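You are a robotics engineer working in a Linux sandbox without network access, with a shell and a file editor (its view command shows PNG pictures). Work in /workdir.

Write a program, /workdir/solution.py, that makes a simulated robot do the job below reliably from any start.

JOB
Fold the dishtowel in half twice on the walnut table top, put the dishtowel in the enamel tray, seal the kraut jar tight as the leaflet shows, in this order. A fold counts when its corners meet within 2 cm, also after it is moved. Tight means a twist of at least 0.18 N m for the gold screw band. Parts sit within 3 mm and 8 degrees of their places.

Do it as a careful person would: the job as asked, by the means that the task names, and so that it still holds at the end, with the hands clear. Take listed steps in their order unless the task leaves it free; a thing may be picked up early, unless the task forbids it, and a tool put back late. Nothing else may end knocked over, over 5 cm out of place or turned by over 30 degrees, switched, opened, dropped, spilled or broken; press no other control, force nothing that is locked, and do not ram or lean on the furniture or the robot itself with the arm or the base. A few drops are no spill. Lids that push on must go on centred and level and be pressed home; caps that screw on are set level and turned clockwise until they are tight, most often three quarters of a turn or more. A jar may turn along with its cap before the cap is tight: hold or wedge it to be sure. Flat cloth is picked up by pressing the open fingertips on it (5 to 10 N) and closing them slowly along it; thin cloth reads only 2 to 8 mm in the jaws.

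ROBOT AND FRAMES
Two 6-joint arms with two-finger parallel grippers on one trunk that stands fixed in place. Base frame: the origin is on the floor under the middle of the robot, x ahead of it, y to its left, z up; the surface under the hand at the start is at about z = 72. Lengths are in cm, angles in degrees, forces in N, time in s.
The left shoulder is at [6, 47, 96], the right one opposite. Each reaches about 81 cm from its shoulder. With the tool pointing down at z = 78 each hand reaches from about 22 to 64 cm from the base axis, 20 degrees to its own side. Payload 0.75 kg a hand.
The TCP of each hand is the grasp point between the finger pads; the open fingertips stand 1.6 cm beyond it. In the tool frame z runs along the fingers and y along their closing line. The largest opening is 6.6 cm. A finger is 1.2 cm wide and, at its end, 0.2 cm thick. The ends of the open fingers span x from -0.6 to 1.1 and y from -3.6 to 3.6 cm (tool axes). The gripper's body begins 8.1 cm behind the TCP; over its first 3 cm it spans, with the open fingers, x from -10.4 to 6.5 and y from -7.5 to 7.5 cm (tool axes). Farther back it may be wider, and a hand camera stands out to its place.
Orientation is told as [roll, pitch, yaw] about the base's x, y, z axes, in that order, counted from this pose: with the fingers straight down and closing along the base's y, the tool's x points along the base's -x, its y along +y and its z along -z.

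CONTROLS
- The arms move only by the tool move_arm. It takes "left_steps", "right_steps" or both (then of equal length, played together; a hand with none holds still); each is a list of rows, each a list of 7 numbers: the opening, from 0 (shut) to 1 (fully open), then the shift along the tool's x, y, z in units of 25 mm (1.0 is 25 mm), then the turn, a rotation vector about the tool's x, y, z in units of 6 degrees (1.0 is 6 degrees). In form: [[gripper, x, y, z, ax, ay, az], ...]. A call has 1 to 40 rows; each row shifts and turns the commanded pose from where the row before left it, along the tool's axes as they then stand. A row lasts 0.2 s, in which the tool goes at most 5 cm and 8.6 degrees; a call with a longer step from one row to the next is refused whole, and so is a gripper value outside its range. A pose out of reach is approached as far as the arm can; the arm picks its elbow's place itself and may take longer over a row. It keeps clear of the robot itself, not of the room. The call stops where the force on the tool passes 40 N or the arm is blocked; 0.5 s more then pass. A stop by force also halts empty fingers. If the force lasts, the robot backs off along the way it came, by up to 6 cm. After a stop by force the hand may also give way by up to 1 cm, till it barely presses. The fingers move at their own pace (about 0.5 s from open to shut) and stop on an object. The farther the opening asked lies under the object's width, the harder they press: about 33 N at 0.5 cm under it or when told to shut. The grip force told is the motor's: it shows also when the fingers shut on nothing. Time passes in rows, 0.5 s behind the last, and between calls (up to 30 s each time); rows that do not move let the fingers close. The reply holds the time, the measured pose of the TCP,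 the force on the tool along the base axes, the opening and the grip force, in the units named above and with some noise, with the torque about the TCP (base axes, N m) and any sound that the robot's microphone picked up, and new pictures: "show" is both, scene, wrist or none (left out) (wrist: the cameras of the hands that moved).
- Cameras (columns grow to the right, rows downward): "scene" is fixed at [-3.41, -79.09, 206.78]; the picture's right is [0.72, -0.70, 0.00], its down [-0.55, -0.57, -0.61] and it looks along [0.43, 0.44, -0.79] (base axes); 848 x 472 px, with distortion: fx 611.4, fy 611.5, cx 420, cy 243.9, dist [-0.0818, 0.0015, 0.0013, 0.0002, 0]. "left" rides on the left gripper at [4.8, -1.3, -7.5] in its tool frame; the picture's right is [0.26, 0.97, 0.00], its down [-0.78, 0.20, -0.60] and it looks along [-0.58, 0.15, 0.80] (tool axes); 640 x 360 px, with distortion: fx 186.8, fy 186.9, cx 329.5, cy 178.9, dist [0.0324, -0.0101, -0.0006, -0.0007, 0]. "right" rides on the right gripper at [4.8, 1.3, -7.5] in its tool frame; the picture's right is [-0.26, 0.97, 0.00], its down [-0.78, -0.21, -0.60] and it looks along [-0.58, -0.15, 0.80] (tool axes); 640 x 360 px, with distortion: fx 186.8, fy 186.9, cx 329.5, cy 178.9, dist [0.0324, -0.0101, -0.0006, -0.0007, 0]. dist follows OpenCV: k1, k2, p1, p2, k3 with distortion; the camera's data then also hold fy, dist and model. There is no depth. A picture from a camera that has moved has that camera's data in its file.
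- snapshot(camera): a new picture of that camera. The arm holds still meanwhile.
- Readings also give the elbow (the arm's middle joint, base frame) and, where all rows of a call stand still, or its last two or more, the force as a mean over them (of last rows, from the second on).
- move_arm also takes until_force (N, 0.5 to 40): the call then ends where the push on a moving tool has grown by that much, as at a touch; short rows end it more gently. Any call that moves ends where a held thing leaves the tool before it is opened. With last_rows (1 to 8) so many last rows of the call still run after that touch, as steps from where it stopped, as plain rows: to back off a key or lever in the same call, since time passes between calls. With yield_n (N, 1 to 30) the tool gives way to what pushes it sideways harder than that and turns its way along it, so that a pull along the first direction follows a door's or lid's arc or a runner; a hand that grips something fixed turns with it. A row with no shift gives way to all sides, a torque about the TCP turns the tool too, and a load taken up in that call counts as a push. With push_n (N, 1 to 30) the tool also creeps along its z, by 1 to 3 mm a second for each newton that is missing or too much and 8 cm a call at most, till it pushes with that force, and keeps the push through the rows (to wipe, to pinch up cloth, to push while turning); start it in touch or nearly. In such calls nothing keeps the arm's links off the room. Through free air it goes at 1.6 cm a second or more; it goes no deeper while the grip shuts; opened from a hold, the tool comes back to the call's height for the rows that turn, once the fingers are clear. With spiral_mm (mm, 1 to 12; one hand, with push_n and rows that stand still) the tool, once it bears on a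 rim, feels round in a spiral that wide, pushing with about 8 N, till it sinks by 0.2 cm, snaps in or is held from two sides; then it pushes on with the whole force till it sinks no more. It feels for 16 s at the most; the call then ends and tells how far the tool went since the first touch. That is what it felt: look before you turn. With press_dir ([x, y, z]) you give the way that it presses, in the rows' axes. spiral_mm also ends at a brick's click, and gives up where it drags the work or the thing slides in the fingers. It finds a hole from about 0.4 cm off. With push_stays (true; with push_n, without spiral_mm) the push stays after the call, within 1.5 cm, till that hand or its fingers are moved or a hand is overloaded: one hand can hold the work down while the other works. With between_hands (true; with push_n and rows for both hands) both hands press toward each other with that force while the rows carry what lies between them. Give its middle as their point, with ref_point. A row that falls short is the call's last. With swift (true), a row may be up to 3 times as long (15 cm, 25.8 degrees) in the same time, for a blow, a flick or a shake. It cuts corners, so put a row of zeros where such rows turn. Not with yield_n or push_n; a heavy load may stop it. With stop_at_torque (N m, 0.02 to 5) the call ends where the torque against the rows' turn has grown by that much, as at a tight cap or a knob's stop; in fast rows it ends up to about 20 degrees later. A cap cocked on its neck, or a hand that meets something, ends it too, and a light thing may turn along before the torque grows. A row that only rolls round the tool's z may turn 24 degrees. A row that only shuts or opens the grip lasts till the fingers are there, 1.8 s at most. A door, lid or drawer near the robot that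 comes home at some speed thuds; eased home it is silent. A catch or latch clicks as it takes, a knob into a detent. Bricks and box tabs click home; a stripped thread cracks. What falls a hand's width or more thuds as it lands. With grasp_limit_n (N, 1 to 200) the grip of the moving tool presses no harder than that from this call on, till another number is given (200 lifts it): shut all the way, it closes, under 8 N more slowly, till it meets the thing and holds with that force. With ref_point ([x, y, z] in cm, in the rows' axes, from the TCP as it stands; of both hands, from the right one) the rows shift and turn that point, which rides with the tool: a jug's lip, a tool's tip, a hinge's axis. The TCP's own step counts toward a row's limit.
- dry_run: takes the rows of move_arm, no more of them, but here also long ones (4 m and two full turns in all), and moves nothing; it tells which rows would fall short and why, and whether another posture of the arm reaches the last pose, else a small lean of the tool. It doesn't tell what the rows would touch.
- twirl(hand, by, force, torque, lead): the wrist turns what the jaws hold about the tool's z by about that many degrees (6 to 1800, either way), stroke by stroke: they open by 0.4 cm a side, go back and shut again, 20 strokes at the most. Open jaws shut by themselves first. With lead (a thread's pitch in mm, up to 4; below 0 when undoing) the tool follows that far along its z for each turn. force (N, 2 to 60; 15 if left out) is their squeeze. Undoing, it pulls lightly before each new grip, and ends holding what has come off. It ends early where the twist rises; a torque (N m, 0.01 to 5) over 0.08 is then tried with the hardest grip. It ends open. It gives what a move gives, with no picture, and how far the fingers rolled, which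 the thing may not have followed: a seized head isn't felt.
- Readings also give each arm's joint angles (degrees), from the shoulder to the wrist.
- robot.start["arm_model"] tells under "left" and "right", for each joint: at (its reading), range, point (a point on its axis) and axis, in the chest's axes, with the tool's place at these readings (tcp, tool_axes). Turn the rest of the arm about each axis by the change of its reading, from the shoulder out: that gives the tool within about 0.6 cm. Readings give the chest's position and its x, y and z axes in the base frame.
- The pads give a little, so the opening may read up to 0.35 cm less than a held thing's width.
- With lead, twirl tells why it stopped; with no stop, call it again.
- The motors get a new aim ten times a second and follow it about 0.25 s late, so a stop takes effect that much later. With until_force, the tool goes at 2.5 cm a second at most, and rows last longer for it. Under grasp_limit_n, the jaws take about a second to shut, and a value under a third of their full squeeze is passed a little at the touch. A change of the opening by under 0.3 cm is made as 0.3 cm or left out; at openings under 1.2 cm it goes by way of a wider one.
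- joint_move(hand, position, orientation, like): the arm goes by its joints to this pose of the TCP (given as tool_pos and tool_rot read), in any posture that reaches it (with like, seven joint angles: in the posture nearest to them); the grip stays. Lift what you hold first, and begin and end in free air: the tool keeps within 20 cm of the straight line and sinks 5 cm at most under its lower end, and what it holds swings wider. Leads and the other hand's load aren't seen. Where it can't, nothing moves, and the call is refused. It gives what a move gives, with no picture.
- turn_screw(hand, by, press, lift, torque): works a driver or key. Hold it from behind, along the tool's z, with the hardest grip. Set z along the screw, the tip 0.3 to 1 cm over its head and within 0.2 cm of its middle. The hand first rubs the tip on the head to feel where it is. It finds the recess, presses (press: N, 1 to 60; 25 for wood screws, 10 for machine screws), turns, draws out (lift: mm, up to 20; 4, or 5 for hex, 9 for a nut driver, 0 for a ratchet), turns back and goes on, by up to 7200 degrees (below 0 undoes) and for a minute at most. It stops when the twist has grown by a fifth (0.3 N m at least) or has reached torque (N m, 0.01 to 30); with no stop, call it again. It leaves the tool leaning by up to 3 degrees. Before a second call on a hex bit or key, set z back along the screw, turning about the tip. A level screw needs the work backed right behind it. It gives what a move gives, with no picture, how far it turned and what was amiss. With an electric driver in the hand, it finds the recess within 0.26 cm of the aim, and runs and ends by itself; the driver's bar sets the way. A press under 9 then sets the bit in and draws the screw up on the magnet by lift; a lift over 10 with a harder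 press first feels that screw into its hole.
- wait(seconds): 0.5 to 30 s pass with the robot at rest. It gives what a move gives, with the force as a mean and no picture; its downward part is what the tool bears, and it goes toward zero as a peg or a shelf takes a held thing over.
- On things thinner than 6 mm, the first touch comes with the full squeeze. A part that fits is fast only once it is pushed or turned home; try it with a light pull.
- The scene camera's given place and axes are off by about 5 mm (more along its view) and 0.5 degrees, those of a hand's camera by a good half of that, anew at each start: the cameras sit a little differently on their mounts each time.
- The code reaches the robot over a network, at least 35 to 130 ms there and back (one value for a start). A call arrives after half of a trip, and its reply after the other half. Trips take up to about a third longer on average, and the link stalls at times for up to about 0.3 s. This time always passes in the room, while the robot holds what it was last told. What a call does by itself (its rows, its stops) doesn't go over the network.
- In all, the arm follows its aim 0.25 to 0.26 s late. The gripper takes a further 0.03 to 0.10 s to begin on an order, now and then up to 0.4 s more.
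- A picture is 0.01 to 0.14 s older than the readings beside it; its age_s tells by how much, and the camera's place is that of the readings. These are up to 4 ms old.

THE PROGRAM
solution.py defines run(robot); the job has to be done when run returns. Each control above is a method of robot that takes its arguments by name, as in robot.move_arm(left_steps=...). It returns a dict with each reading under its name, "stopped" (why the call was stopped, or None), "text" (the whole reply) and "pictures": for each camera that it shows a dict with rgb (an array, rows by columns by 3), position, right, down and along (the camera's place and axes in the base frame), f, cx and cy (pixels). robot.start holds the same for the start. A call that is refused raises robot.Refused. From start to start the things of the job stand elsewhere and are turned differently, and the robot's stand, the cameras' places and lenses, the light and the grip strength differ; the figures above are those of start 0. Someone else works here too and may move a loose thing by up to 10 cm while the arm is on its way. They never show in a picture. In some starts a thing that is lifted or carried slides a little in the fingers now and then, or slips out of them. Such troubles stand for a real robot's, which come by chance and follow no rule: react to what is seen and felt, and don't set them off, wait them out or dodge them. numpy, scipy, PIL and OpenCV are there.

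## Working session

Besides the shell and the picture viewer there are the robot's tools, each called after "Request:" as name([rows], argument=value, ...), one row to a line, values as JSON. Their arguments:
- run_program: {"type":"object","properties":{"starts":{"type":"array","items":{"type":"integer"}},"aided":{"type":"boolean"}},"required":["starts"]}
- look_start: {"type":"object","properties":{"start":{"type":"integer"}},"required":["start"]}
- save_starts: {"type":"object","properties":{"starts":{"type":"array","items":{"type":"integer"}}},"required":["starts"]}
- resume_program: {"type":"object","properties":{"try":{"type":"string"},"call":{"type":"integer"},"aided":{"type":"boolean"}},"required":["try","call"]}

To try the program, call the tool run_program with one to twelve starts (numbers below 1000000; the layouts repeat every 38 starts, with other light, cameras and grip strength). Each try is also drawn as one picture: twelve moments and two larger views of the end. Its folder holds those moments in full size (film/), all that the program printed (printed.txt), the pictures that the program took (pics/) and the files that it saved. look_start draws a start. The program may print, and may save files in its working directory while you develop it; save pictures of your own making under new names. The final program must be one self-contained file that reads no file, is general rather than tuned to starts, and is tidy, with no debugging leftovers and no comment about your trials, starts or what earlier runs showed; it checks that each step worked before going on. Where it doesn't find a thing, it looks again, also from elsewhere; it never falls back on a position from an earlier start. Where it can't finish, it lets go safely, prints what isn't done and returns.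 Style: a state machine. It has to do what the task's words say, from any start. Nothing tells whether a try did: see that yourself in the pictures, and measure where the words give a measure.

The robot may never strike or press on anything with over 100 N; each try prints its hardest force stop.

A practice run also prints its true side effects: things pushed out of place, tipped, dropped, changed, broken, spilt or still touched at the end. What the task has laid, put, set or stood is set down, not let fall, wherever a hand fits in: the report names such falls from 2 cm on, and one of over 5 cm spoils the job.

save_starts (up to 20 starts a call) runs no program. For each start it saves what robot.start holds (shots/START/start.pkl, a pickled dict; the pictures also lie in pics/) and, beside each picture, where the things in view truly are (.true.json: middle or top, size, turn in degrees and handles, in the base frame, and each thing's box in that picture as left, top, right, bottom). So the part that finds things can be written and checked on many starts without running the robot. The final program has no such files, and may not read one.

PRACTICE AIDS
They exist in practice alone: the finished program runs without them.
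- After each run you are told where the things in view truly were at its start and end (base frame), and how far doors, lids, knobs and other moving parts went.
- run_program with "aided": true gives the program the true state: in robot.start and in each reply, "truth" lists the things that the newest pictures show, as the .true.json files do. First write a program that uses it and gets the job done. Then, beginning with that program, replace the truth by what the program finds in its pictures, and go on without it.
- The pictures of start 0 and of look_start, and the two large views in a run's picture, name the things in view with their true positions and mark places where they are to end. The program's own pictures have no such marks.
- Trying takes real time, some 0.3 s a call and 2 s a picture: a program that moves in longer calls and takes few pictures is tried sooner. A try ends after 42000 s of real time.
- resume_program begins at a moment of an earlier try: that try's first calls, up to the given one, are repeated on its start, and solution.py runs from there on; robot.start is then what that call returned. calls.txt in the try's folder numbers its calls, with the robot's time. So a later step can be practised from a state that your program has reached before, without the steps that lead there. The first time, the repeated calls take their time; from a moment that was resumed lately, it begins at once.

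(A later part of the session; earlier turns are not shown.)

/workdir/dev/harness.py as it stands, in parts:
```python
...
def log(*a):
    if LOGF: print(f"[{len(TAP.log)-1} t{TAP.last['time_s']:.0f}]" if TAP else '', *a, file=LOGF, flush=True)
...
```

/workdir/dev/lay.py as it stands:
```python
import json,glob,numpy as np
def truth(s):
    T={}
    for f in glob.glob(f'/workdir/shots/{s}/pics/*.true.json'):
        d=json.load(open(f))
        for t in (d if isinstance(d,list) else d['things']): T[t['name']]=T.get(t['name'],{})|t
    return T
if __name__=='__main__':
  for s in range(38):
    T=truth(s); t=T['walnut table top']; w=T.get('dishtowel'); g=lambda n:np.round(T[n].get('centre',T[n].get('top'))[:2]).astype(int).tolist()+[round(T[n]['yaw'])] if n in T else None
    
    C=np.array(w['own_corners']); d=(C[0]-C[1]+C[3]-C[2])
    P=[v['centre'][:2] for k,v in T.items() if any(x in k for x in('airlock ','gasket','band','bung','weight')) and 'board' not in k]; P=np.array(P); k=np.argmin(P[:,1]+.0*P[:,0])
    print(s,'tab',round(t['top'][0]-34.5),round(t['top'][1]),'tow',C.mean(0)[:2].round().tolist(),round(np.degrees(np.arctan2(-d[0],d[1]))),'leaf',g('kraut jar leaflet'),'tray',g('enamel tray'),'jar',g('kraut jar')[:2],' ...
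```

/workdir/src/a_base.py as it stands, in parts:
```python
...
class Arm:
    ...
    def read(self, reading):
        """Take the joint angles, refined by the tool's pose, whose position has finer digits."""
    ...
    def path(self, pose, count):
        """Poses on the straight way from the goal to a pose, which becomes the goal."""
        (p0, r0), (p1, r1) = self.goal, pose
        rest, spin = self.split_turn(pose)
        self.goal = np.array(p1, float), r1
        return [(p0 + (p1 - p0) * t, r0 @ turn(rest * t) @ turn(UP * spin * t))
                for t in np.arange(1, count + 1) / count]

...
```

View /workdir/v/a.png

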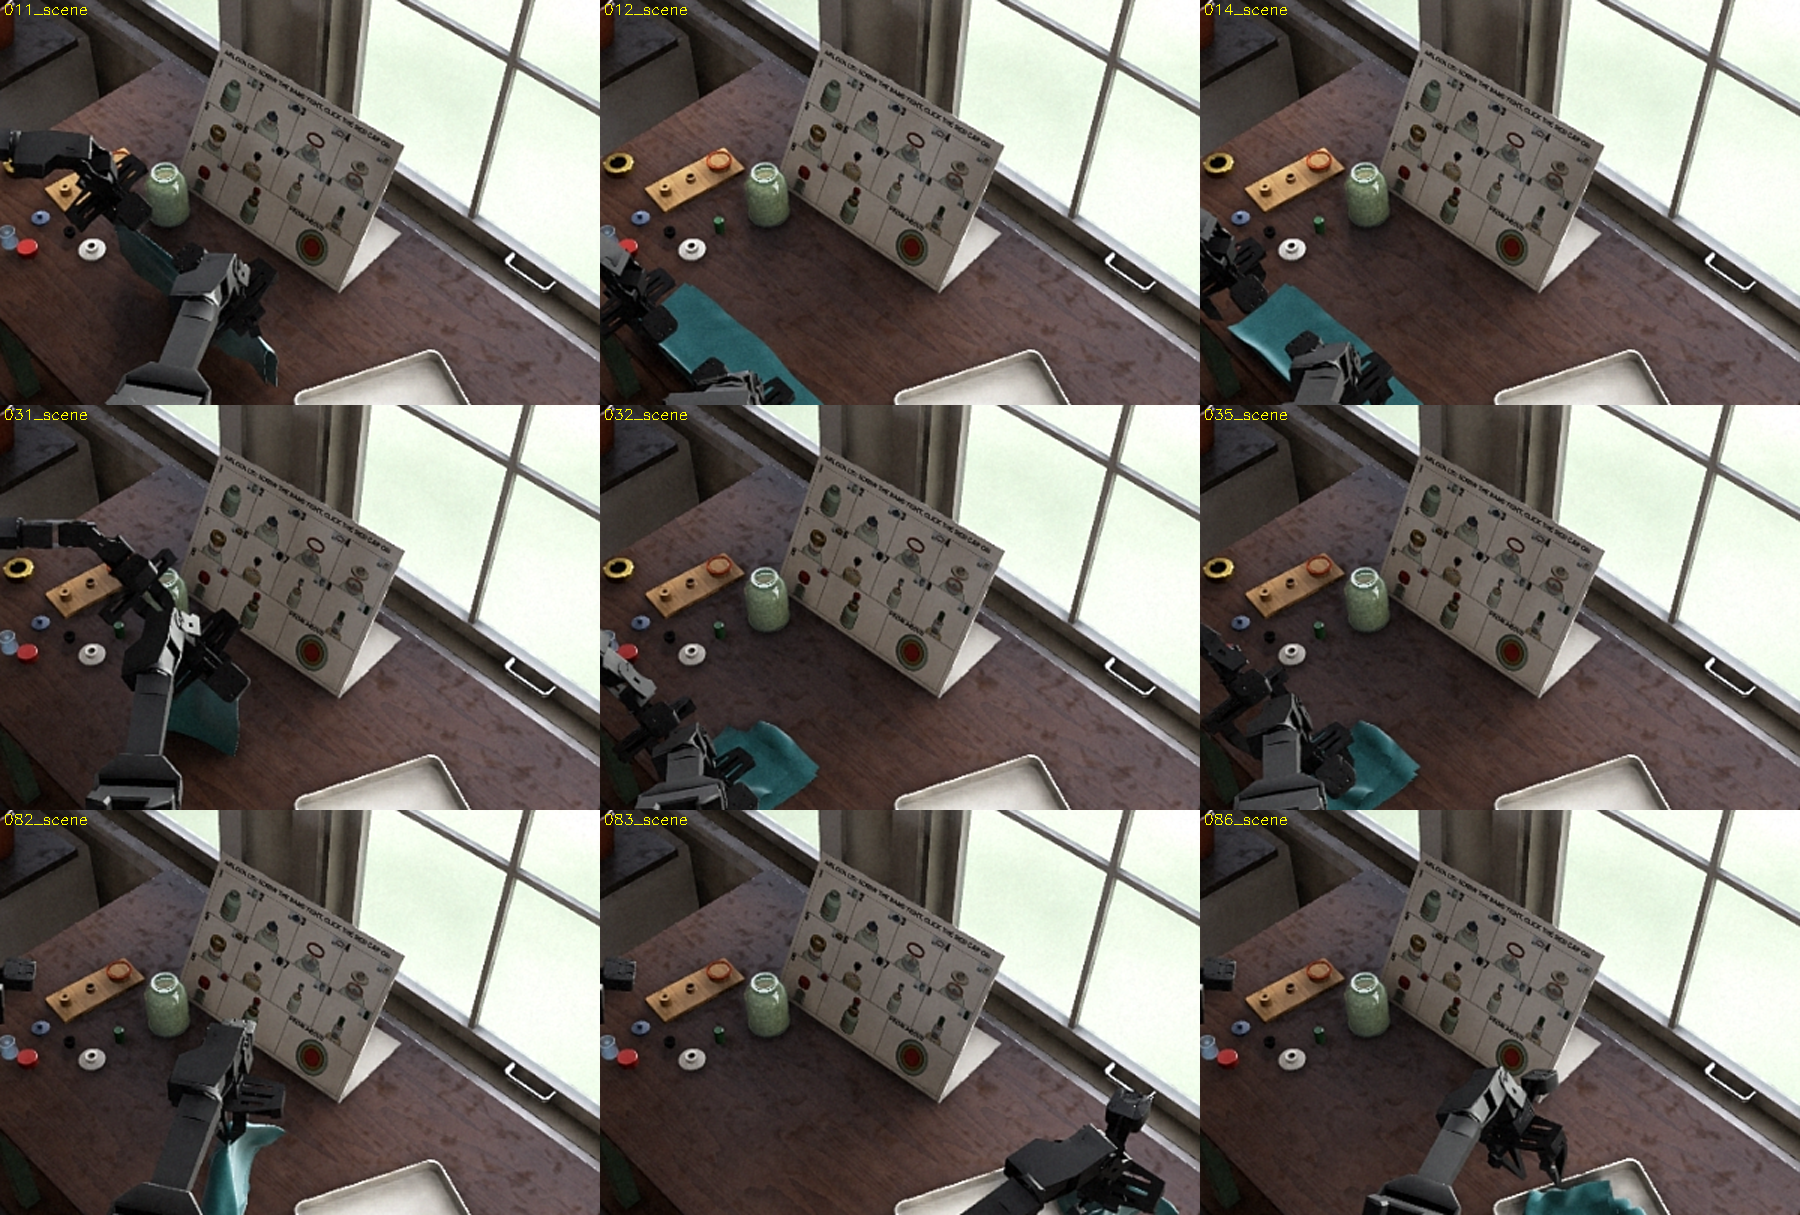

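```bash
cd /workdir && cat dev/cl.py | cut -c1-260; cat dev/x5.py dev/x4.py | cut -c1-260; cat dev/mockc.py | cut -c1-220
```

```text
import itertools
def corners(): return np.array(TAP.T['dishtowel']['own_corners'])
def cl(tag,rig,arms=None): log(tag,' '.join(f"{a.name[0]}{a.pose[0].round(1).tolist()} w{a.width} Fz{a.force[2]:.0f}" for a in arms or rig.arms),'|',corners().tolist(),TAP.T['dishtowel']['top_z'])
def tip_pose(tip,axes):
    low=max(-0.6*-axes[2,0],1.1*-axes[2,0])
    return tip+UP*low-FINGER*axes[:,2],axes
def body_clear(pose):
    pts=np.array([[6.5,1.5,-6],[6.5,-1.5,-6],[6.5,1.5,-9],[6.5,-1.5,-9]]+[[x,y,z] for x in(-2.6,2.6) for y in(-7.5,7.5) for z in(-8.1,-11)]+[[3,0,-20],[-3,0,-20]])@pose[1].T+pose[0]
    return np.all((pts[:,0]>18.5)|(pts[:,2]>85))
def can(a,pose): return body_clear(pose) and a.reaches(*pose)
def pinch(rig,jobs,w0=6.,F=9,base=.2,n=4,show='both',lift=3.,hover=6,tries=2):
    """jobs: arm -> (point, axes)"""
    way=lambda a,lift=0.,push=0.,w=None:(*tip_pose(at_height(jobs[a][0],TABLE+base+lift),jobs[a][1]),w,-UP*push)
    rig.move({a:[way(a,max(hover,min(a.goal[0][2]-TABLE-2,12)),0,w0),way(a,min(hover,3.))] for a in jobs},still=1)
    rig.settle(list(jobs),.2,2); todo=list(jobs)
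    for k in range(tries):
        rig.move({a:[way(a),way(a,0,F+5*k)] for a in todo},speed=5,free=False,still=1); cl('press',rig,jobs)
        rig.grip(todo,*np.linspace(w0,0,n+1)[1:],0)
        if rig.stopped: rig.grip(todo,0,0)
        rig.move({a:[way(a),way(a,1.2)] for a in todo},speed=6,free=False,still=1)
        todo=[a for a in jobs if a.width<.1]
        if not todo: break
        log('missed',[a.name for a in todo]); rig.grip(todo,w0)
    rig.move({a:[way(a,lift)] for a in jobs},speed=6,free=False,show=show); cl('lift',rig,jobs)
    return not todo
def release(rig,arms,w=3.,up=14,d=np.zeros(3)):
    rig.grip(arms,w/2,w)
    rig.move({a:[(a.goal[0]+UP*1.5+d*1.5,a.goal[1]),(a.goal[0]+UP*4+d*2,a.goal[1]),(a.goal[0]+UP*up+d*2,a.goal[1],JAWS)] for a in arms},speed=10,show='both')
def spread():
    C=corners(); return np.round([norm((C[i]-C[j])[:2]) for i in range(4) for j in range(i)],1)
def lay_path(p,d,h,last=.8): return [at_height(p+d*x,TABLE+z) for x,z in [(-h-7,h+1.2),(-h-1,h-1.8),(-h+3,h-4.5),(-2,3),(0,last)]]
def frame():
    C=corners(); C=C[np.argsort(-C[:,1])]; l=C[:2][np.argsort(C[:2,0])]; r=C[2:][np.argsort(C[2:,0])]
    v=unit((l-r).mean(0)*[1,1,0]); return l,r,np.cross(v,UP),v
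def lay_poses(grips,end,dphi,d,h,roll,last):
    Rz=turn(UP*dphi); r=np.cross(UP,d)*np.sign(d[0])
    rolls=np.array([1,1,.8,.2,0] if d[0]<0 else [0,0,.2,.9,1])*roll
    return {a:[tip_pose(p+Rz@o,turn(-r*t)@Rz@A) for p,t in zip(lay_path(end,d,h,last),rolls)] for a,(o,A) in grips.items()}
def hang_and_lay(rig,grips,mid,plan,dphi,d,end,h,show='scene'):
    up=at_height(mid,TABLE+h+2); top=lay_path(end,d,h)[0]+UP*.8
    rig.move({a:[tip_pose(up-UP*3+o,B)] for a,(o,B) in grips.items()},speed=10,free=False)
    rig.move({a:[tip_pose(up+(top-up)*t*t+turn(UP*dphi*t)@o,turn(UP*dphi*t)@B) for t in(.1,.25,.4,.55,.7)[:1+int(abs(dphi)/20)]]+[(plan[a][0][0]+UP*.8,plan[a][0][1])] for a,(o,B) in grips.items()},speed=10,still=3,show='both',free=False); cl('high',rig)
    rig.move({a:plan[a][:3] for a in grips},speed=8,show=show,free=False); cl('mid',rig)
    rig.move({a:plan[a][3:] for a in grips},speed=8,show=show,free=False); cl('laid',rig)
def fold1(rig,w0=6.,F=10,inset=5,taut=.4):
    L,R=rig.arms; l,r,u,v=frame(); hd=bearing(u); H={L:hd-90,R:hd+90}
    M={L:l.mean(0)-v*inset,R:r.mean(0)+v*inset}; h=15.9-w0/2; c=(M[L]+M[R])/2
    dphi=(-12 if c[1]<-7 else 0)-hd; d=-turn(UP*dphi)@u; end=np.array([max(29.5,c[0]-16.5),c[1]-(1.5 if c[1]<-7 else 0),0])
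    grips={}
    for a in M:
        o=(M[a]-c)*[1,1,0]; o+=unit(o)*taut
        for t,roll in sorted(itertools.product(range(0,50,5),(15,)),key=sum):
            A=tool_axes(H[a],t)
            if can(a,tip_pose(M[a],A)) and can(a,tip_pose(M[a]+UP*(h+2),A)) and all(can(a,w) for w in lay_poses({a:(o,A)},end,dphi,d,h,roll,.8)[a]): break
        else: raise Trouble('no reach')
        log('lean',a.name,t); grips[a]=o,A
    if not pinch(rig,{a:(M[a],grips[a][1]) for a in M},w0,F,show='scene'): return
    hang_and_lay(rig,grips,c,lay_poses(grips,end,dphi,d,h,15,.8),dphi,d,end,h)
    release(rig,rig.arms); cl('end1',rig); log(spread())
    return end
def carry_plan(grips,u,h,turns,want):
    opts=[]
    for dphi,sg,ex,ey,roll in itertools.product(turns,(1,-1),np.arange(28,52,2.),np.arange(-24,16,2.),(0,15,30)):
        r=turn(UP*dphi)@u; d=np.cross(UP,r)*sg; end=np.array([ex,ey,0])
        box=np.array([end+d*a+r*b for a in(2,-h-4) for b in(-7.5,7.5)])
        if box[:,0].min()<want[0]-19 or box[:,1].min()<want[1]-20 or box[:,1].max()>want[1]+19: continue
        opts.append((abs(d[1])*2+roll/15+norm((box.mean(0)-want+[6,6,0])[:2])/10+2*(d[0]>0),dphi,d,end,roll))
    for cost,dphi,d,end,roll in sorted(opts,key=lambda o:o[0]):
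        plan=lay_poses(grips,end,dphi,d,h,roll,1.2)
        if all(can(a,plan[a][i]) for i in(0,-1,2) for a in plan):
            log('carry',dphi,d,end,roll); return plan,dphi,d,end
    raise Trouble('no carry plan')
def dry(rig,plans,n=1):
    """plans: arm -> list of poses; returns first problem text"""
    steps={}
    for a,poses in plans.items():
        p,R=a.command; rows=[]
        for P,Q in poses:
            rows.append([.5,*(R.T@(P-p)/2.5).tolist(),*(turn_of(R.T@Q)/6).tolist()]); p,R=P,Q
        steps[a.name+'_steps']=rows
    r=rig.call('dry_run',**steps); return r['text']
def experiment(tap):
    rig=new_rig(tap); L,R=rig.arms
    rig.move({L:[(np.array([38,25,92.]),tool_axes(0))],R:[(np.array([38,-25,92.]),tool_axes(0))]},still=1)
    for y in(0,-15,-30,-45):
        for h,t in((0,0),(0,25),(0,45),(90,0),(90,25),(170,0)):
            A=tool_axes(h,t); log('body',y,h,t,dry(rig,{R:[(np.array([34,y,84.]),A)]+[(np.array([x,y,73.8]),A) for x in range(34,10,-1)]})[:260].replace('\n',' '))
    for tn,tf,hf in((0,0,0),(20,0,0),(30,0,0),(40,0,0),(50,0,0),(50,10,0),(40,-10,0),(40,0,-170)):
        An,Af=tool_axes(0,tn),tool_axes(hf,tf)
        l=[(np.array([29,20,80.]),An),(np.array([29,-6,80.]),An)]; r=[(np.array([47,-22,84.]),Af),(np.array([47,-9,80.]),Af)]
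        for d in range(18,4,-1): l.append((np.array([29,-6-(d<18)*0,74.]),An)); r.append((np.array([29+d,-6 if d<16 else -9,74.]),Af))
        log('pair',tn,tf,hf,dry(rig,{L:l,R:r})[:500].replace('\n',' '))
    for t in(0,10,20,30,40):
        l=[];r=[]
        for d in range(24,2,-1): l.append((np.array([36,d/2,76.]),tool_axes(-90,t))); r.append((np.array([36,-d/2,76.]),tool_axes(90,t)))
        log('side',t,dry(rig,{L:l,R:r})[:500].replace('\n',' '))
def experiment(tap):
    rig=new_rig(tap); cached_calibration(rig); L,R=rig.arms; rig.call('snapshot',camera='scene')
    kind,F={3:('A',10),14:('A',20),4:('B',12),5:('B',12),6:('B',8),8:('C',12),10:('C',12),13:('C',8)}[START]; w0=6.5
    if fold1(rig) is None: return
    l,r,u,v=frame(); c=(l+r).mean(0)/2; crease=c-u*14.3; p=crease+u*7; h=20.1-w0/2; end=p-v*14
    A=lean(R,[at_height(p,TABLE),at_height(p,TABLE+h+2.5)]+lay_path(end,-v,h),bearing(u))
    rig.move({L:[(np.array([35,38,97.]),tool_axes(-45))],R:[(at_height(p,90),A)]},show='both')
    at=lambda x,z,w=None:(*tip_pose(at_height(crease+u*x,TABLE+z),A),w)
    if kind!='A':
        if not pinch(rig,{R:(crease+u*2.5,A)},w0,F,base=.4,lift=2): return
        rig.move({R:[at(2.5,.8)]},speed=5,free=False)
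    if kind=='B':
        rig.grip([R],2,4,w0); rig.move({R:[at(2.5,6)]},speed=8,show='both')
    if kind=='C':
        rig.grip([R],1.5,2.5); rig.move({R:[at(7,.9)]},speed=4,show='both',free=False)
        rig.grip([R],1.2,0,0); rig.move({R:[at(7,3)]},speed=6,show='both',free=False); cl('lift',rig,[R])
    elif not pinch(rig,{R:(p,A)},w0,F if kind=='A' else 6,base=.4): return
    lay(rig,{R:(end,A)},-v,h,1.2)
    release(rig,[R]); cl('end2',rig); log(spread())
import sys; sys.argv,arg=sys.argv[:1],sys.argv[1]
from mock import *
def install(F,kind):
    T=F.T['dishtowel']; F.bodies={'jar':Body('jar',[0,0,0])}; F.hold=None
    ma=Fake.move_arm
    def cl(tag,rig):
        t=S.TAP.T['dishtowel']; L,R=rig.arms; m=(S.tip(L)+S.tip(R))/2; W,H=(14,20) if kind=='A' else (19.2,15)
        P=lambda *xy:[[m[0]+x,m[1]+y,72.1] for x,y in xy]
        if tag=='dragged': C=np.array(t['own_corners']); t['own_corners']=(C+[m[0]+10.5-C[:,0].mean(),m[1]-C[:,1].mean(),0]).tolist()
        if tag=='end1': t['own_corners']=P((W-1.5,H),(W-1.5,-H),(W-1.5,-H),(W-1.5,H)); t['corners']=P((W-1.5,H),(W-1.5,-H),(-1.5,-H),(-1.5,H))
        if tag=='pulled':
            D=S.PLAN[S.START][2]
            for k in('own_corners','corners'): C=np.array(t[k]); C[:,0]-=D; C[:,1]-=np.sign(C[:,1]-C[:,1].mean())*2; t[k]=C.tolist()
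        if tag=='end2': w=7.4 if kind=='A' else 10; t['own_corners']=P(*[(H-.5,w*S.sg)]*4); t['corners']=P((H-3,w),(H-3,-w),(-2,-w),(-2,w))
        if tag=='clamped': S.sg=np.sign(S.tip(L)[0]-S.tip(R)[0])
        if tag=='end2': t['own_corners'][0][0]-=1.5; t['own_corners'][3][0]-=3.5
        if tag=='over': T=S.TAP.tray; C=np.array(t['own_corners']); t['own_corners']=(C-C.mean(0)+np.array(T)+[9,-7,0]).tolist()
        S.log(tag,[a.pose[0].round() for a in rig.arms])
    S.cl=cl
def move_arm(s,show=None,**k):
    moved=[a for a in s.arms if a.name+'_steps' in k]; n=len(k[moved[0].name+'_steps'])
    for i in range(n):
        for a in moved:
            row=k[a.name+'_steps'][i]; p,R=a.command; a.command=p+R@np.array(row[1:4])*2.5,R@turn(np.array(row[4:])*6); q=a.inverse(*a.command,a.q); a.q=q; a.width=max(row[0]*JAWS,.3)
            if np.any(q<a.limits[:,0])or np.any(q>a.limits[:,1]) or norm(a.forward(q)[0]-a.command[0])>.1: s.bad.append((len(S.TAP.log),a.name,q.round(),a.command[0].round()))
        sc=Scene(); sc.boxes={}; sc.mind_hand(s.arms[0].command); P=hand_points(1.)[0]@s.arms[1].command[1].T+s.arms[1].command[0]; g=sc.gaps(P).min()+1.5
        if g<s.minroom[0]: s.minroom=(float(round(g,1)),len(S.TAP.log),[(a.command[0].round(1).tolist(),round(angle(a.command[1][:,2],-UP))) for a in s.arms],hand_points(1.)[0][sc.gaps(P).argmin()].round(1).tolist())
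    for a in moved: b=getattr(S.TAP.rig,a.name); a.q=b.joints_for(*b.goal,a.q)
    s.t+=.2*n+.6; r=s.reply([a.name for a in moved] if show else ()); return r
Fake.move_arm=move_arm
for n in eval(arg):
    F=setup(n); S.START=n; S.LOGF=open(f'/tmp/mock{n}.txt','w'); S.TAP=S.Tap(F); install(F,S.PLAN[n][0])
    try: S.experiment(S.TAP); o='ok'
    except Exception as e: S.log(traceback.format_exc()); o=repr(e)
    S.LOGF.close(); L=open(f'/tmp/mock{n}.txt').read()
    print(n,S.PLAN[n],o,'t%.0f'%F.t,'gap',F.minroom,'bad',len(F.bad),F.bad[:1],'noreach',L.count('NO REACH'),flush=True)
```

```bash
cd /workdir && python dev/lay.py; ls runs | sed 's/_start.*//' | uniq -c | tr '\n' ' '
```

```text
0 tab 30 -3 tow [51.0, -5.0] 0 leaf None tray [62, -42, -114] jar [68, 20] part [51.0, 23.0]
1 tab 30 -3 tow [51.0, -5.0] 0 leaf None tray [59, -41, -93] jar [65, 22] part [35.0, 14.0]
2 tab 24 -8 tow [44.0, -9.0] -3 leaf None tray [51, -46, -73] jar [62, 20] part [45.0, 16.0]
3 tab 24 2 tow [46.0, 0.0] 0 leaf None tray [51, -34, -96] jar [51, 30] part [62.0, 26.0]
4 tab 24 2 tow [46.0, 0.0] 0 leaf None tray [53, -38, -89] jar [57, 26] part [35.0, 26.0]
5 tab 24 2 tow [44.0, 0.0] 3 leaf [76, 0, -83] tray None jar [53, 33] part [41.0, 24.0]
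6 tab 24 -3 tow [46.0, -6.0] 3 leaf None tray [44, -44, -79] jar [60, 21] part [49.0, 20.0]
7 tab 24 2 tow [43.0, 1.0] -1 leaf None tray [50, -39, -117] jar [49, 30] part [28.0, 26.0]
8 tab 24 -8 tow [49.0, -11.0] 0 leaf None tray [54, -47, -83] jar [62, 20] part [46.0, 12.0]
9 tab 24 2 tow [46.0, 0.0] 0 leaf None tray [54, -39, -70] jar [59, 26] part [37.0, 18.0]
10 tab 24 -8 tow [46.0, -10.0] 0 leaf None tray [50, -49, -66] jar [44, 17] part [31.0, 18.0]
11 tab 20 -3 tow [41.0, -5.0] 0 leaf [74, -1, -94] tray [53, -42, -64] jar [50, 23] part [33.0, 16.0]
12 tab 20 7 tow [41.0, 5.0] 0 leaf [67, 16, -91] tray [45, -34, -120] jar [49, 31] part [38.0, 32.0]
13 tab 20 -3 tow [41.0, -5.0] 0 leaf None tray None jar [50, 21] part [42.0, 16.0]
14 tab 24 2 tow [47.0, -1.0] 0 leaf None tray [54, -38, -117] jar [50, 29] part [38.0, 24.0]
15 tab 30 -8 tow [51.0, -10.0] 0 leaf None tray None jar [58, 15] part [47.0, 14.0]
16 tab 24 2 tow [48.0, -1.0] 0 leaf None tray None jar [55, 28] part [32.0, 25.0]
17 tab 24 2 tow [47.0, 0.0] -2 leaf [76, 4, -94] tray None jar [57, 26] part [46.0, 24.0]
18 tab 30 7 tow [53.0, 4.0] -2 leaf None tray [61, -35, -111] jar [60, 36] part [72.0, 32.0]
19 tab 24 2 tow [46.0, 0.0] 0 leaf [75, 16, -97] tray [45, -38, -113] jar [56, 26] part [32.0, 22.0]
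20 tab 24 7 tow [46.0, 5.0] 0 leaf None tray [46, -32, -106] jar [59, 31] part [46.0, 31.0]
21 tab 20 -3 tow [37.0, -4.0] -4 leaf [75, 7, -87] tray [48, -38, -94] jar [57, 20] part [48.0, 18.0]
22 tab 30 -3 tow [51.0, -5.0] 0 leaf None tray [46, -42, -101] jar [65, 26] part [44.0, 13.0]
23 tab 24 2 tow [42.0, -0.0] 1 leaf [77, 2, -84] tray [47, -37, -83] jar [59, 28] part [26.0, 24.0]
24 tab 30 2 tow [51.0, 0.0] 0 leaf None tray None jar [57, 29] part [42.0, 26.0]
25 tab 24 2 tow [43.0, -1.0] 0 leaf None tray [54, -38, -100] jar [57, 26] part [39.0, 25.0]
26 tab 24 -8 tow [46.0, -10.0] 0 leaf None tray [53, -46, -88] jar [52, 22] part [35.0, 12.0]
27 tab 24 -8 tow [46.0, -10.0] 0 leaf None tray [56, -48, -69] jar [61, 22] part [56.0, 12.0]
28 tab 30 -3 tow [51.0, -5.0] 0 leaf None tray [62, -43, -120] jar [65, 25] part [52.0, 19.0]
29 tab 20 7 tow [41.0, 5.0] 0 leaf [75, 8, -93] tray [51, -31, -100] jar [57, 34] part [34.0, 18.0]
30 tab 24 2 tow [46.0, 0.0] 0 leaf None tray [42, -37, -108] jar [53, 25] part [41.0, 22.0]
31 tab 20 -3 tow [46.0, -5.0] 3 leaf None tray [50, -42, -109] jar [49, 20] part [59.0, 14.0]
32 tab 24 -8 tow [46.0, -10.0] 0 leaf None tray [54, -48, -115] jar [60, 20] part [52.0, 9.0]
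33 tab 24 2 tow [50.0, -1.0] -2 leaf None tray [59, -36, -113] jar [55, 26] part [65.0, 22.0]
34 tab 30 -8 tow [51.0, -10.0] 0 leaf None tray None jar [60, 23] part [41.0, 16.0]
35 tab 24 -8 tow [42.0, -10.0] 1 leaf None tray [42, -46, -80] jar [54, 16] part [32.0, 13.0]
36 tab 24 2 tow [41.0, -1.0] -1 leaf [76, -2, -91] tray [55, -40, -87] jar [58, 26] part [38.0, 26.0]
37 tab 24 7 tow [46.0, 5.0] 0 leaf None tray [54, -29, -83] jar [60, 36] part [43.0, 24.0]
      1 003       3 004       8 005       6 006       6 007       3 008       4 009       2 010       1 011       2 012       8 013       8 014       8 015       1 016       8 017       8 018       8 019      12 020       6 021       6 022       5 023      12 024      12 025      12 026 
```

```bash
cd /workdir && for r in 019 023 024 025 026; do for d in runs/${r}_start*; do python - "$d" <<'E'
import sys,os,re
d=sys.argv[1]; L=open(d+'/log.txt').read(); t=re.findall(r'\[(\d+) t(\d+)\]',L)[-1]
fs=[os.path.getmtime(os.path.join(d,f)) for f in os.listdir(d)]
import subprocess
b=int(subprocess.check_output(['stat','-c','%W',d]))
print(d[5:],t,round(os.path.getmtime(d+'/log.txt')-b),round(max(fs)-b),end=' | ')
E
done; echo; done; grep -h -A1 "end1" runs/026_start*/log.txt | cut -c1-200 | head -12; sed -n 1,80p dev/mock.py | cut -c1-200
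```

```text
019_start10 ('1', '0') 4 17 | 019_start13 ('31', '72') 725 747 | 019_start14 ('34', '82') 731 754 | 019_start3 ('34', '74') 728 750 | 019_start4 ('32', '91') 807 831 | 019_start5 ('33', '74') 645 670 | 019_start6 ('34', '80') 740 763 | 019_start8 ('27', '49') 363 395 | 
023_start0 ('206', '445') 1876 2012 | 023_start10 ('366', '758') 3455 3529 | 023_start3 ('195', '408') 1626 1693 | 023_start4 ('348', '721') 2819 2868 | 023_start6 ('351', '745') 3044 3132 | 
024_start0 ('12', '26') 176 226 | 024_start10 ('69', '197') 1568 1639 | 024_start11 ('50', '149') 1457 1493 | 024_start13 ('25', '52') 477 493 | 024_start14 ('64', '178') 1508 1541 | 024_start2 ('41', '99') 756 777 | 024_start3 ('24', '61') 509 528 | 024_start4 ('52', '153') 1493 1527 | 024_start5 ('63', '152') 1171 1216 | 024_start6 ('51', '152') 1387 1419 | 024_start7 ('54', '158') 1509 1540 | 024_start8 ('58', '173') 1316 1356 | 
025_start0 ('20', '45') 320 347 | 025_start11 ('46', '144') 1406 1451 | 025_start13 ('19', '56') 442 485 | 025_start14 ('64', '160') 1176 1208 | 025_start18 ('65', '184') 1340 1371 | 025_start2 ('22', '50') 368 397 | 025_start3 ('47', '143') 1147 1193 | 025_start4 ('66', '171') 1250 1289 | 025_start5 ('48', '148') 1160 1211 | 025_start6 ('62', '150') 1147 1168 | 025_start7 ('47', '147') 1002 1088 | 025_start8 ('55', '126') 912 934 | 
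026_start0 ('69', '180') 1867 1902 | 026_start10 ('2', '5') 24 95 | 026_start11 ('33', '86') 925 946 | 026_start13 ('60', '176') 1643 1666 | 026_start14 ('45', '109') 972 995 | 026_start2 ('42', '108') 1332 1357 | 026_start3 ('69', '173') 1611 1645 | 026_start4 ('67', '194') 1822 1852 | 026_start5 ('42', '109') 1204 1231 | 026_start6 ('29', '65') 720 780 | 026_start7 ('37', '110') 1109 1134 | 026_start8 ('53', '130') 1472 1497 | 
[12 t30] end1 l[32.9, 12.6, 82.5] w6.55 r[33.0, -18.5, 82.5] w6.55 | [[45.2, 17.8, 72.1], [45.6, -22.2, 72.1], [45.8, -23.5, 72.3], [45.7, 16.4, 72.2]] 73.9
[12 t30] [ 1.5  1.3 40.  39.9 41.3 38.6]
--
[12 t25] end1 l[29.6, 12.6, 82.3] w6.55 r[29.5, -18.7, 82.2] w6.55 | [[41.7, 16.2, 75.3], [42.0, -22.3, 72.1], [42.0, -23.4, 72.3], [42.1, 15.4, 74.7]] 75.3
[12 t25] [ 1.1  1.1 38.6 38.9 39.7 37.8]
--
[12 t32] end1 l[29.5, 12.4, 82.3] w6.55 r[29.5, -18.5, 82.5] w6.59 | [[41.4, 16.7, 74.4], [42.0, -22.4, 72.1], [42.2, -23.5, 72.3], [42.0, 15.9, 73.4]] 74.4
[12 t32] [ 1.4  1.1 39.2 39.4 40.3 38.3]
--
[12 t31] end1 l[29.5, 12.5, 82.2] w6.59 r[29.4, -18.6, 82.3] w6.59 | [[42.6, 17.7, 72.1], [41.9, -22.5, 72.1], [42.3, -23.5, 72.3], [42.7, 16.4, 72.2]] 73.9
[12 t31] [ 1.3  1.1 40.2 39.9 41.2 38.9]
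--
"""kinematic mock: planning only"""
import sys,json,glob,pickle,time,traceback,numpy as np
sys.path.insert(0,'/workdir'); import solution as S
from solution import *
def truth(s):
    T={}
    for f in glob.glob(f'/workdir/shots/{s}/pics/*.true.json'):
        d=json.load(open(f))
        for t in (d if isinstance(d,list) else d['things']): T[t['name']]=T.get(t['name'],{})|t
    return T
class Fake:
    class Refused(Exception): pass
    def __init__(s,n):
        s.start=pickle.load(open(f'/workdir/shots/{n}/start.pkl','rb')); s.T=truth(n); s.start['truth']=list(s.T.values())
        s.arms=[Arm(k,s.start) for k in('left','right')]; s.t=0; s.pics=0; s.bad=[]; s.hold=None; s.minroom=(9,); s.bodies={}
        for k in ['jar']+PARTS:
            t=s.T[NAMES[k]]; ax=turn(UP*t['yaw']*1.7)@turn(X*t['tilt']*(t['tilt']>5))@UP; b=Body(k,np.zeros(3),ax); s.bodies[k]=b.moved(np.array(t['centre'])-b.middle).resting(t['foot_top_z'][0] if t[
    def reply(s,show=()):
        r={'time_s':s.t,'stopped':None,'pictures':{}}
        for a in s.arms:
            p,R,_=a.forward(a.q); M=R@POINTING_DOWN; q=np.zeros(7); q[JOINTS]=a.q; n=a.name
            r|={n+'_tool_pos':p,n+'_tool_rot':np.degrees([np.arctan2(M[2,1],M[2,2]),-np.arcsin(M[2,0]),np.arctan2(M[1,0],M[0,0])]),n+'_joint angles':q,n+'_gripper_width':a.width,n+'_wrist_force':np.ze
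            if n in show: r['pictures'][n]=s.start['pictures'][n]; s.pics+=1
        return r
    def snapshot(s,camera): return s.reply([camera])
    def move_arm(s,show=None,**k):
        moved=[a for a in s.arms if a.name+'_steps' in k]
        for a in moved:
            b=getattr(S.TAP.rig,a.name); rows=k[a.name+'_steps']; assert len(rows)<=40
            for row in rows:
                p,R=a.command; a.command=p+R@np.array(row[1:4])*2.5,R@turn(np.array(row[4:])*6)
                q=a.inverse(*a.command,a.q)
                if np.any(q<a.limits[:,0])or np.any(q>a.limits[:,1]) or norm(a.forward(q)[0]-a.command[0])>.1: s.bad.append((len(S.TAP.log),a.name,q.round(),a.command[0].round()))
                a.q=q
                if s.scene and a.name=='left' and not b.push.any():
                    rm=s.scene.room(a.forward(q-b.dead_band(q)[0])[:2],a.width,('peg','jar','neck',s.last))
                    if rm<s.minroom[0]-.1:
                        P=a.forward(q-b.dead_band(q)[0]); P=hand_points(round(a.width,1))[0]@P[1].T+P[0]; al={k:v for k,v in (s.scene.bodies|s.scene.boxes).items() if k not in('peg','jar','neck',s.las
                        s.minroom=(float(round(rm,1)),len(S.TAP.log),min(al,key=lambda k:al[k].distance(P).min()),s.last)
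            a.q=b.joints_for(*b.goal,a.q); w=rows[-1][0]*JAWS
            if a.name=='left':
                tip=a.pose[0]+a.pose[1][:,2]
                if w<.01 and not s.hold:
                    n=min(s.bodies,key=lambda n:s.bodies[n].distance(tip)); s.hold=s.bodies[n].seen_from(a.pose); s.last=n
                if s.hold:
                    s.bodies[s.hold.name]=s.hold.carried(a.pose)
                    if w>2*GRIPS[s.hold.name][0]: s.hold=None
                    else: w=2*GRIPS[s.hold.name][0]
            a.width=w if w or a.name=='left' else .3
        s.t+=.2*len(rows)+.6
        return s.reply([a.name for a in moved] if show else ())
def same(b,*a,**k): b.merit=1.; return b
Body.fitted=Body.aligned=same; S.best_shift=lambda *a,**k:(np.zeros(3),1.)
def setup(n):
    F=Fake(n); F.scene=None; F.last=''
    def search(sc,name,views,*a): sc.bodies[name]=F.bodies[name].moved(0); return True
    Scene.search=search
    def rect(views,m,size,z,area):
        t=F.T.get(NAMES[{'lid':'tray'}.get(m,m)])
        if t is None and m=='board': g=F.T[NAMES['gasket']]; return np.array(g['centre'])-6*toward(g['yaw']+90),turn(UP*(g['yaw']+90)),1
        if t is None: t=dict(centre=[52,-38,72],yaw=-90)
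        return at_height(t.get('centre',t.get('top')),z),turn(UP*(t.get('yaw',-90)+90)),1
    S.find_rectangle=rect
    def cal(rig,force=False):
        sc=Scene(); sc.add_tray([]); L=F.T.get(NAMES['leaflet']) or dict(centre=[F.T[NAMES['table']]['top'][0]+17,F.T[NAMES['table']]['top'][1]+2,0],yaw=-90)
        A=turn(UP*(L['yaw']+90)); f=at_height(L['centre'],72)-9.65*A[:,0]; sh=A@turn(Y*30)
        f0=f'/workdir/dev/cal/{n}.npy'
        sc.boxes|=find_leaflet(np.load(f0) if os.path.exists(f0) else np.array([f+sh@[0,y,z] for y in np.linspace(-20.5,20.5,9) for z in range(4,28,3)])); F.scene=sc; return sc,[]
    S.cached_calibration=cal
    return F
if __name__=='__main__':
    for n in eval(sys.argv[1]):
        F=setup(n); S.START=n; S.LOGF=open(f'/tmp/mock{n}.txt','w'); S.TAP=S.Tap(F); t=time.time()
        try: S.experiment(S.TAP); o='ok'
        except Exception as e: S.log(traceback.format_exc()); o=repr(e)
        S.LOGF.close(); L=open(f'/tmp/mock{n}.txt').read()
        print(n,o,'t%.0f calls %d pics %d cpu %.0f'%(F.t,len(S.TAP.log),F.pics,time.time()-t),'jar',F.bodies['jar'].foot[:2].round(),'room',F.minroom,'bad',len(F.bad),F.bad[:1],'picks',L.count('grippe
```

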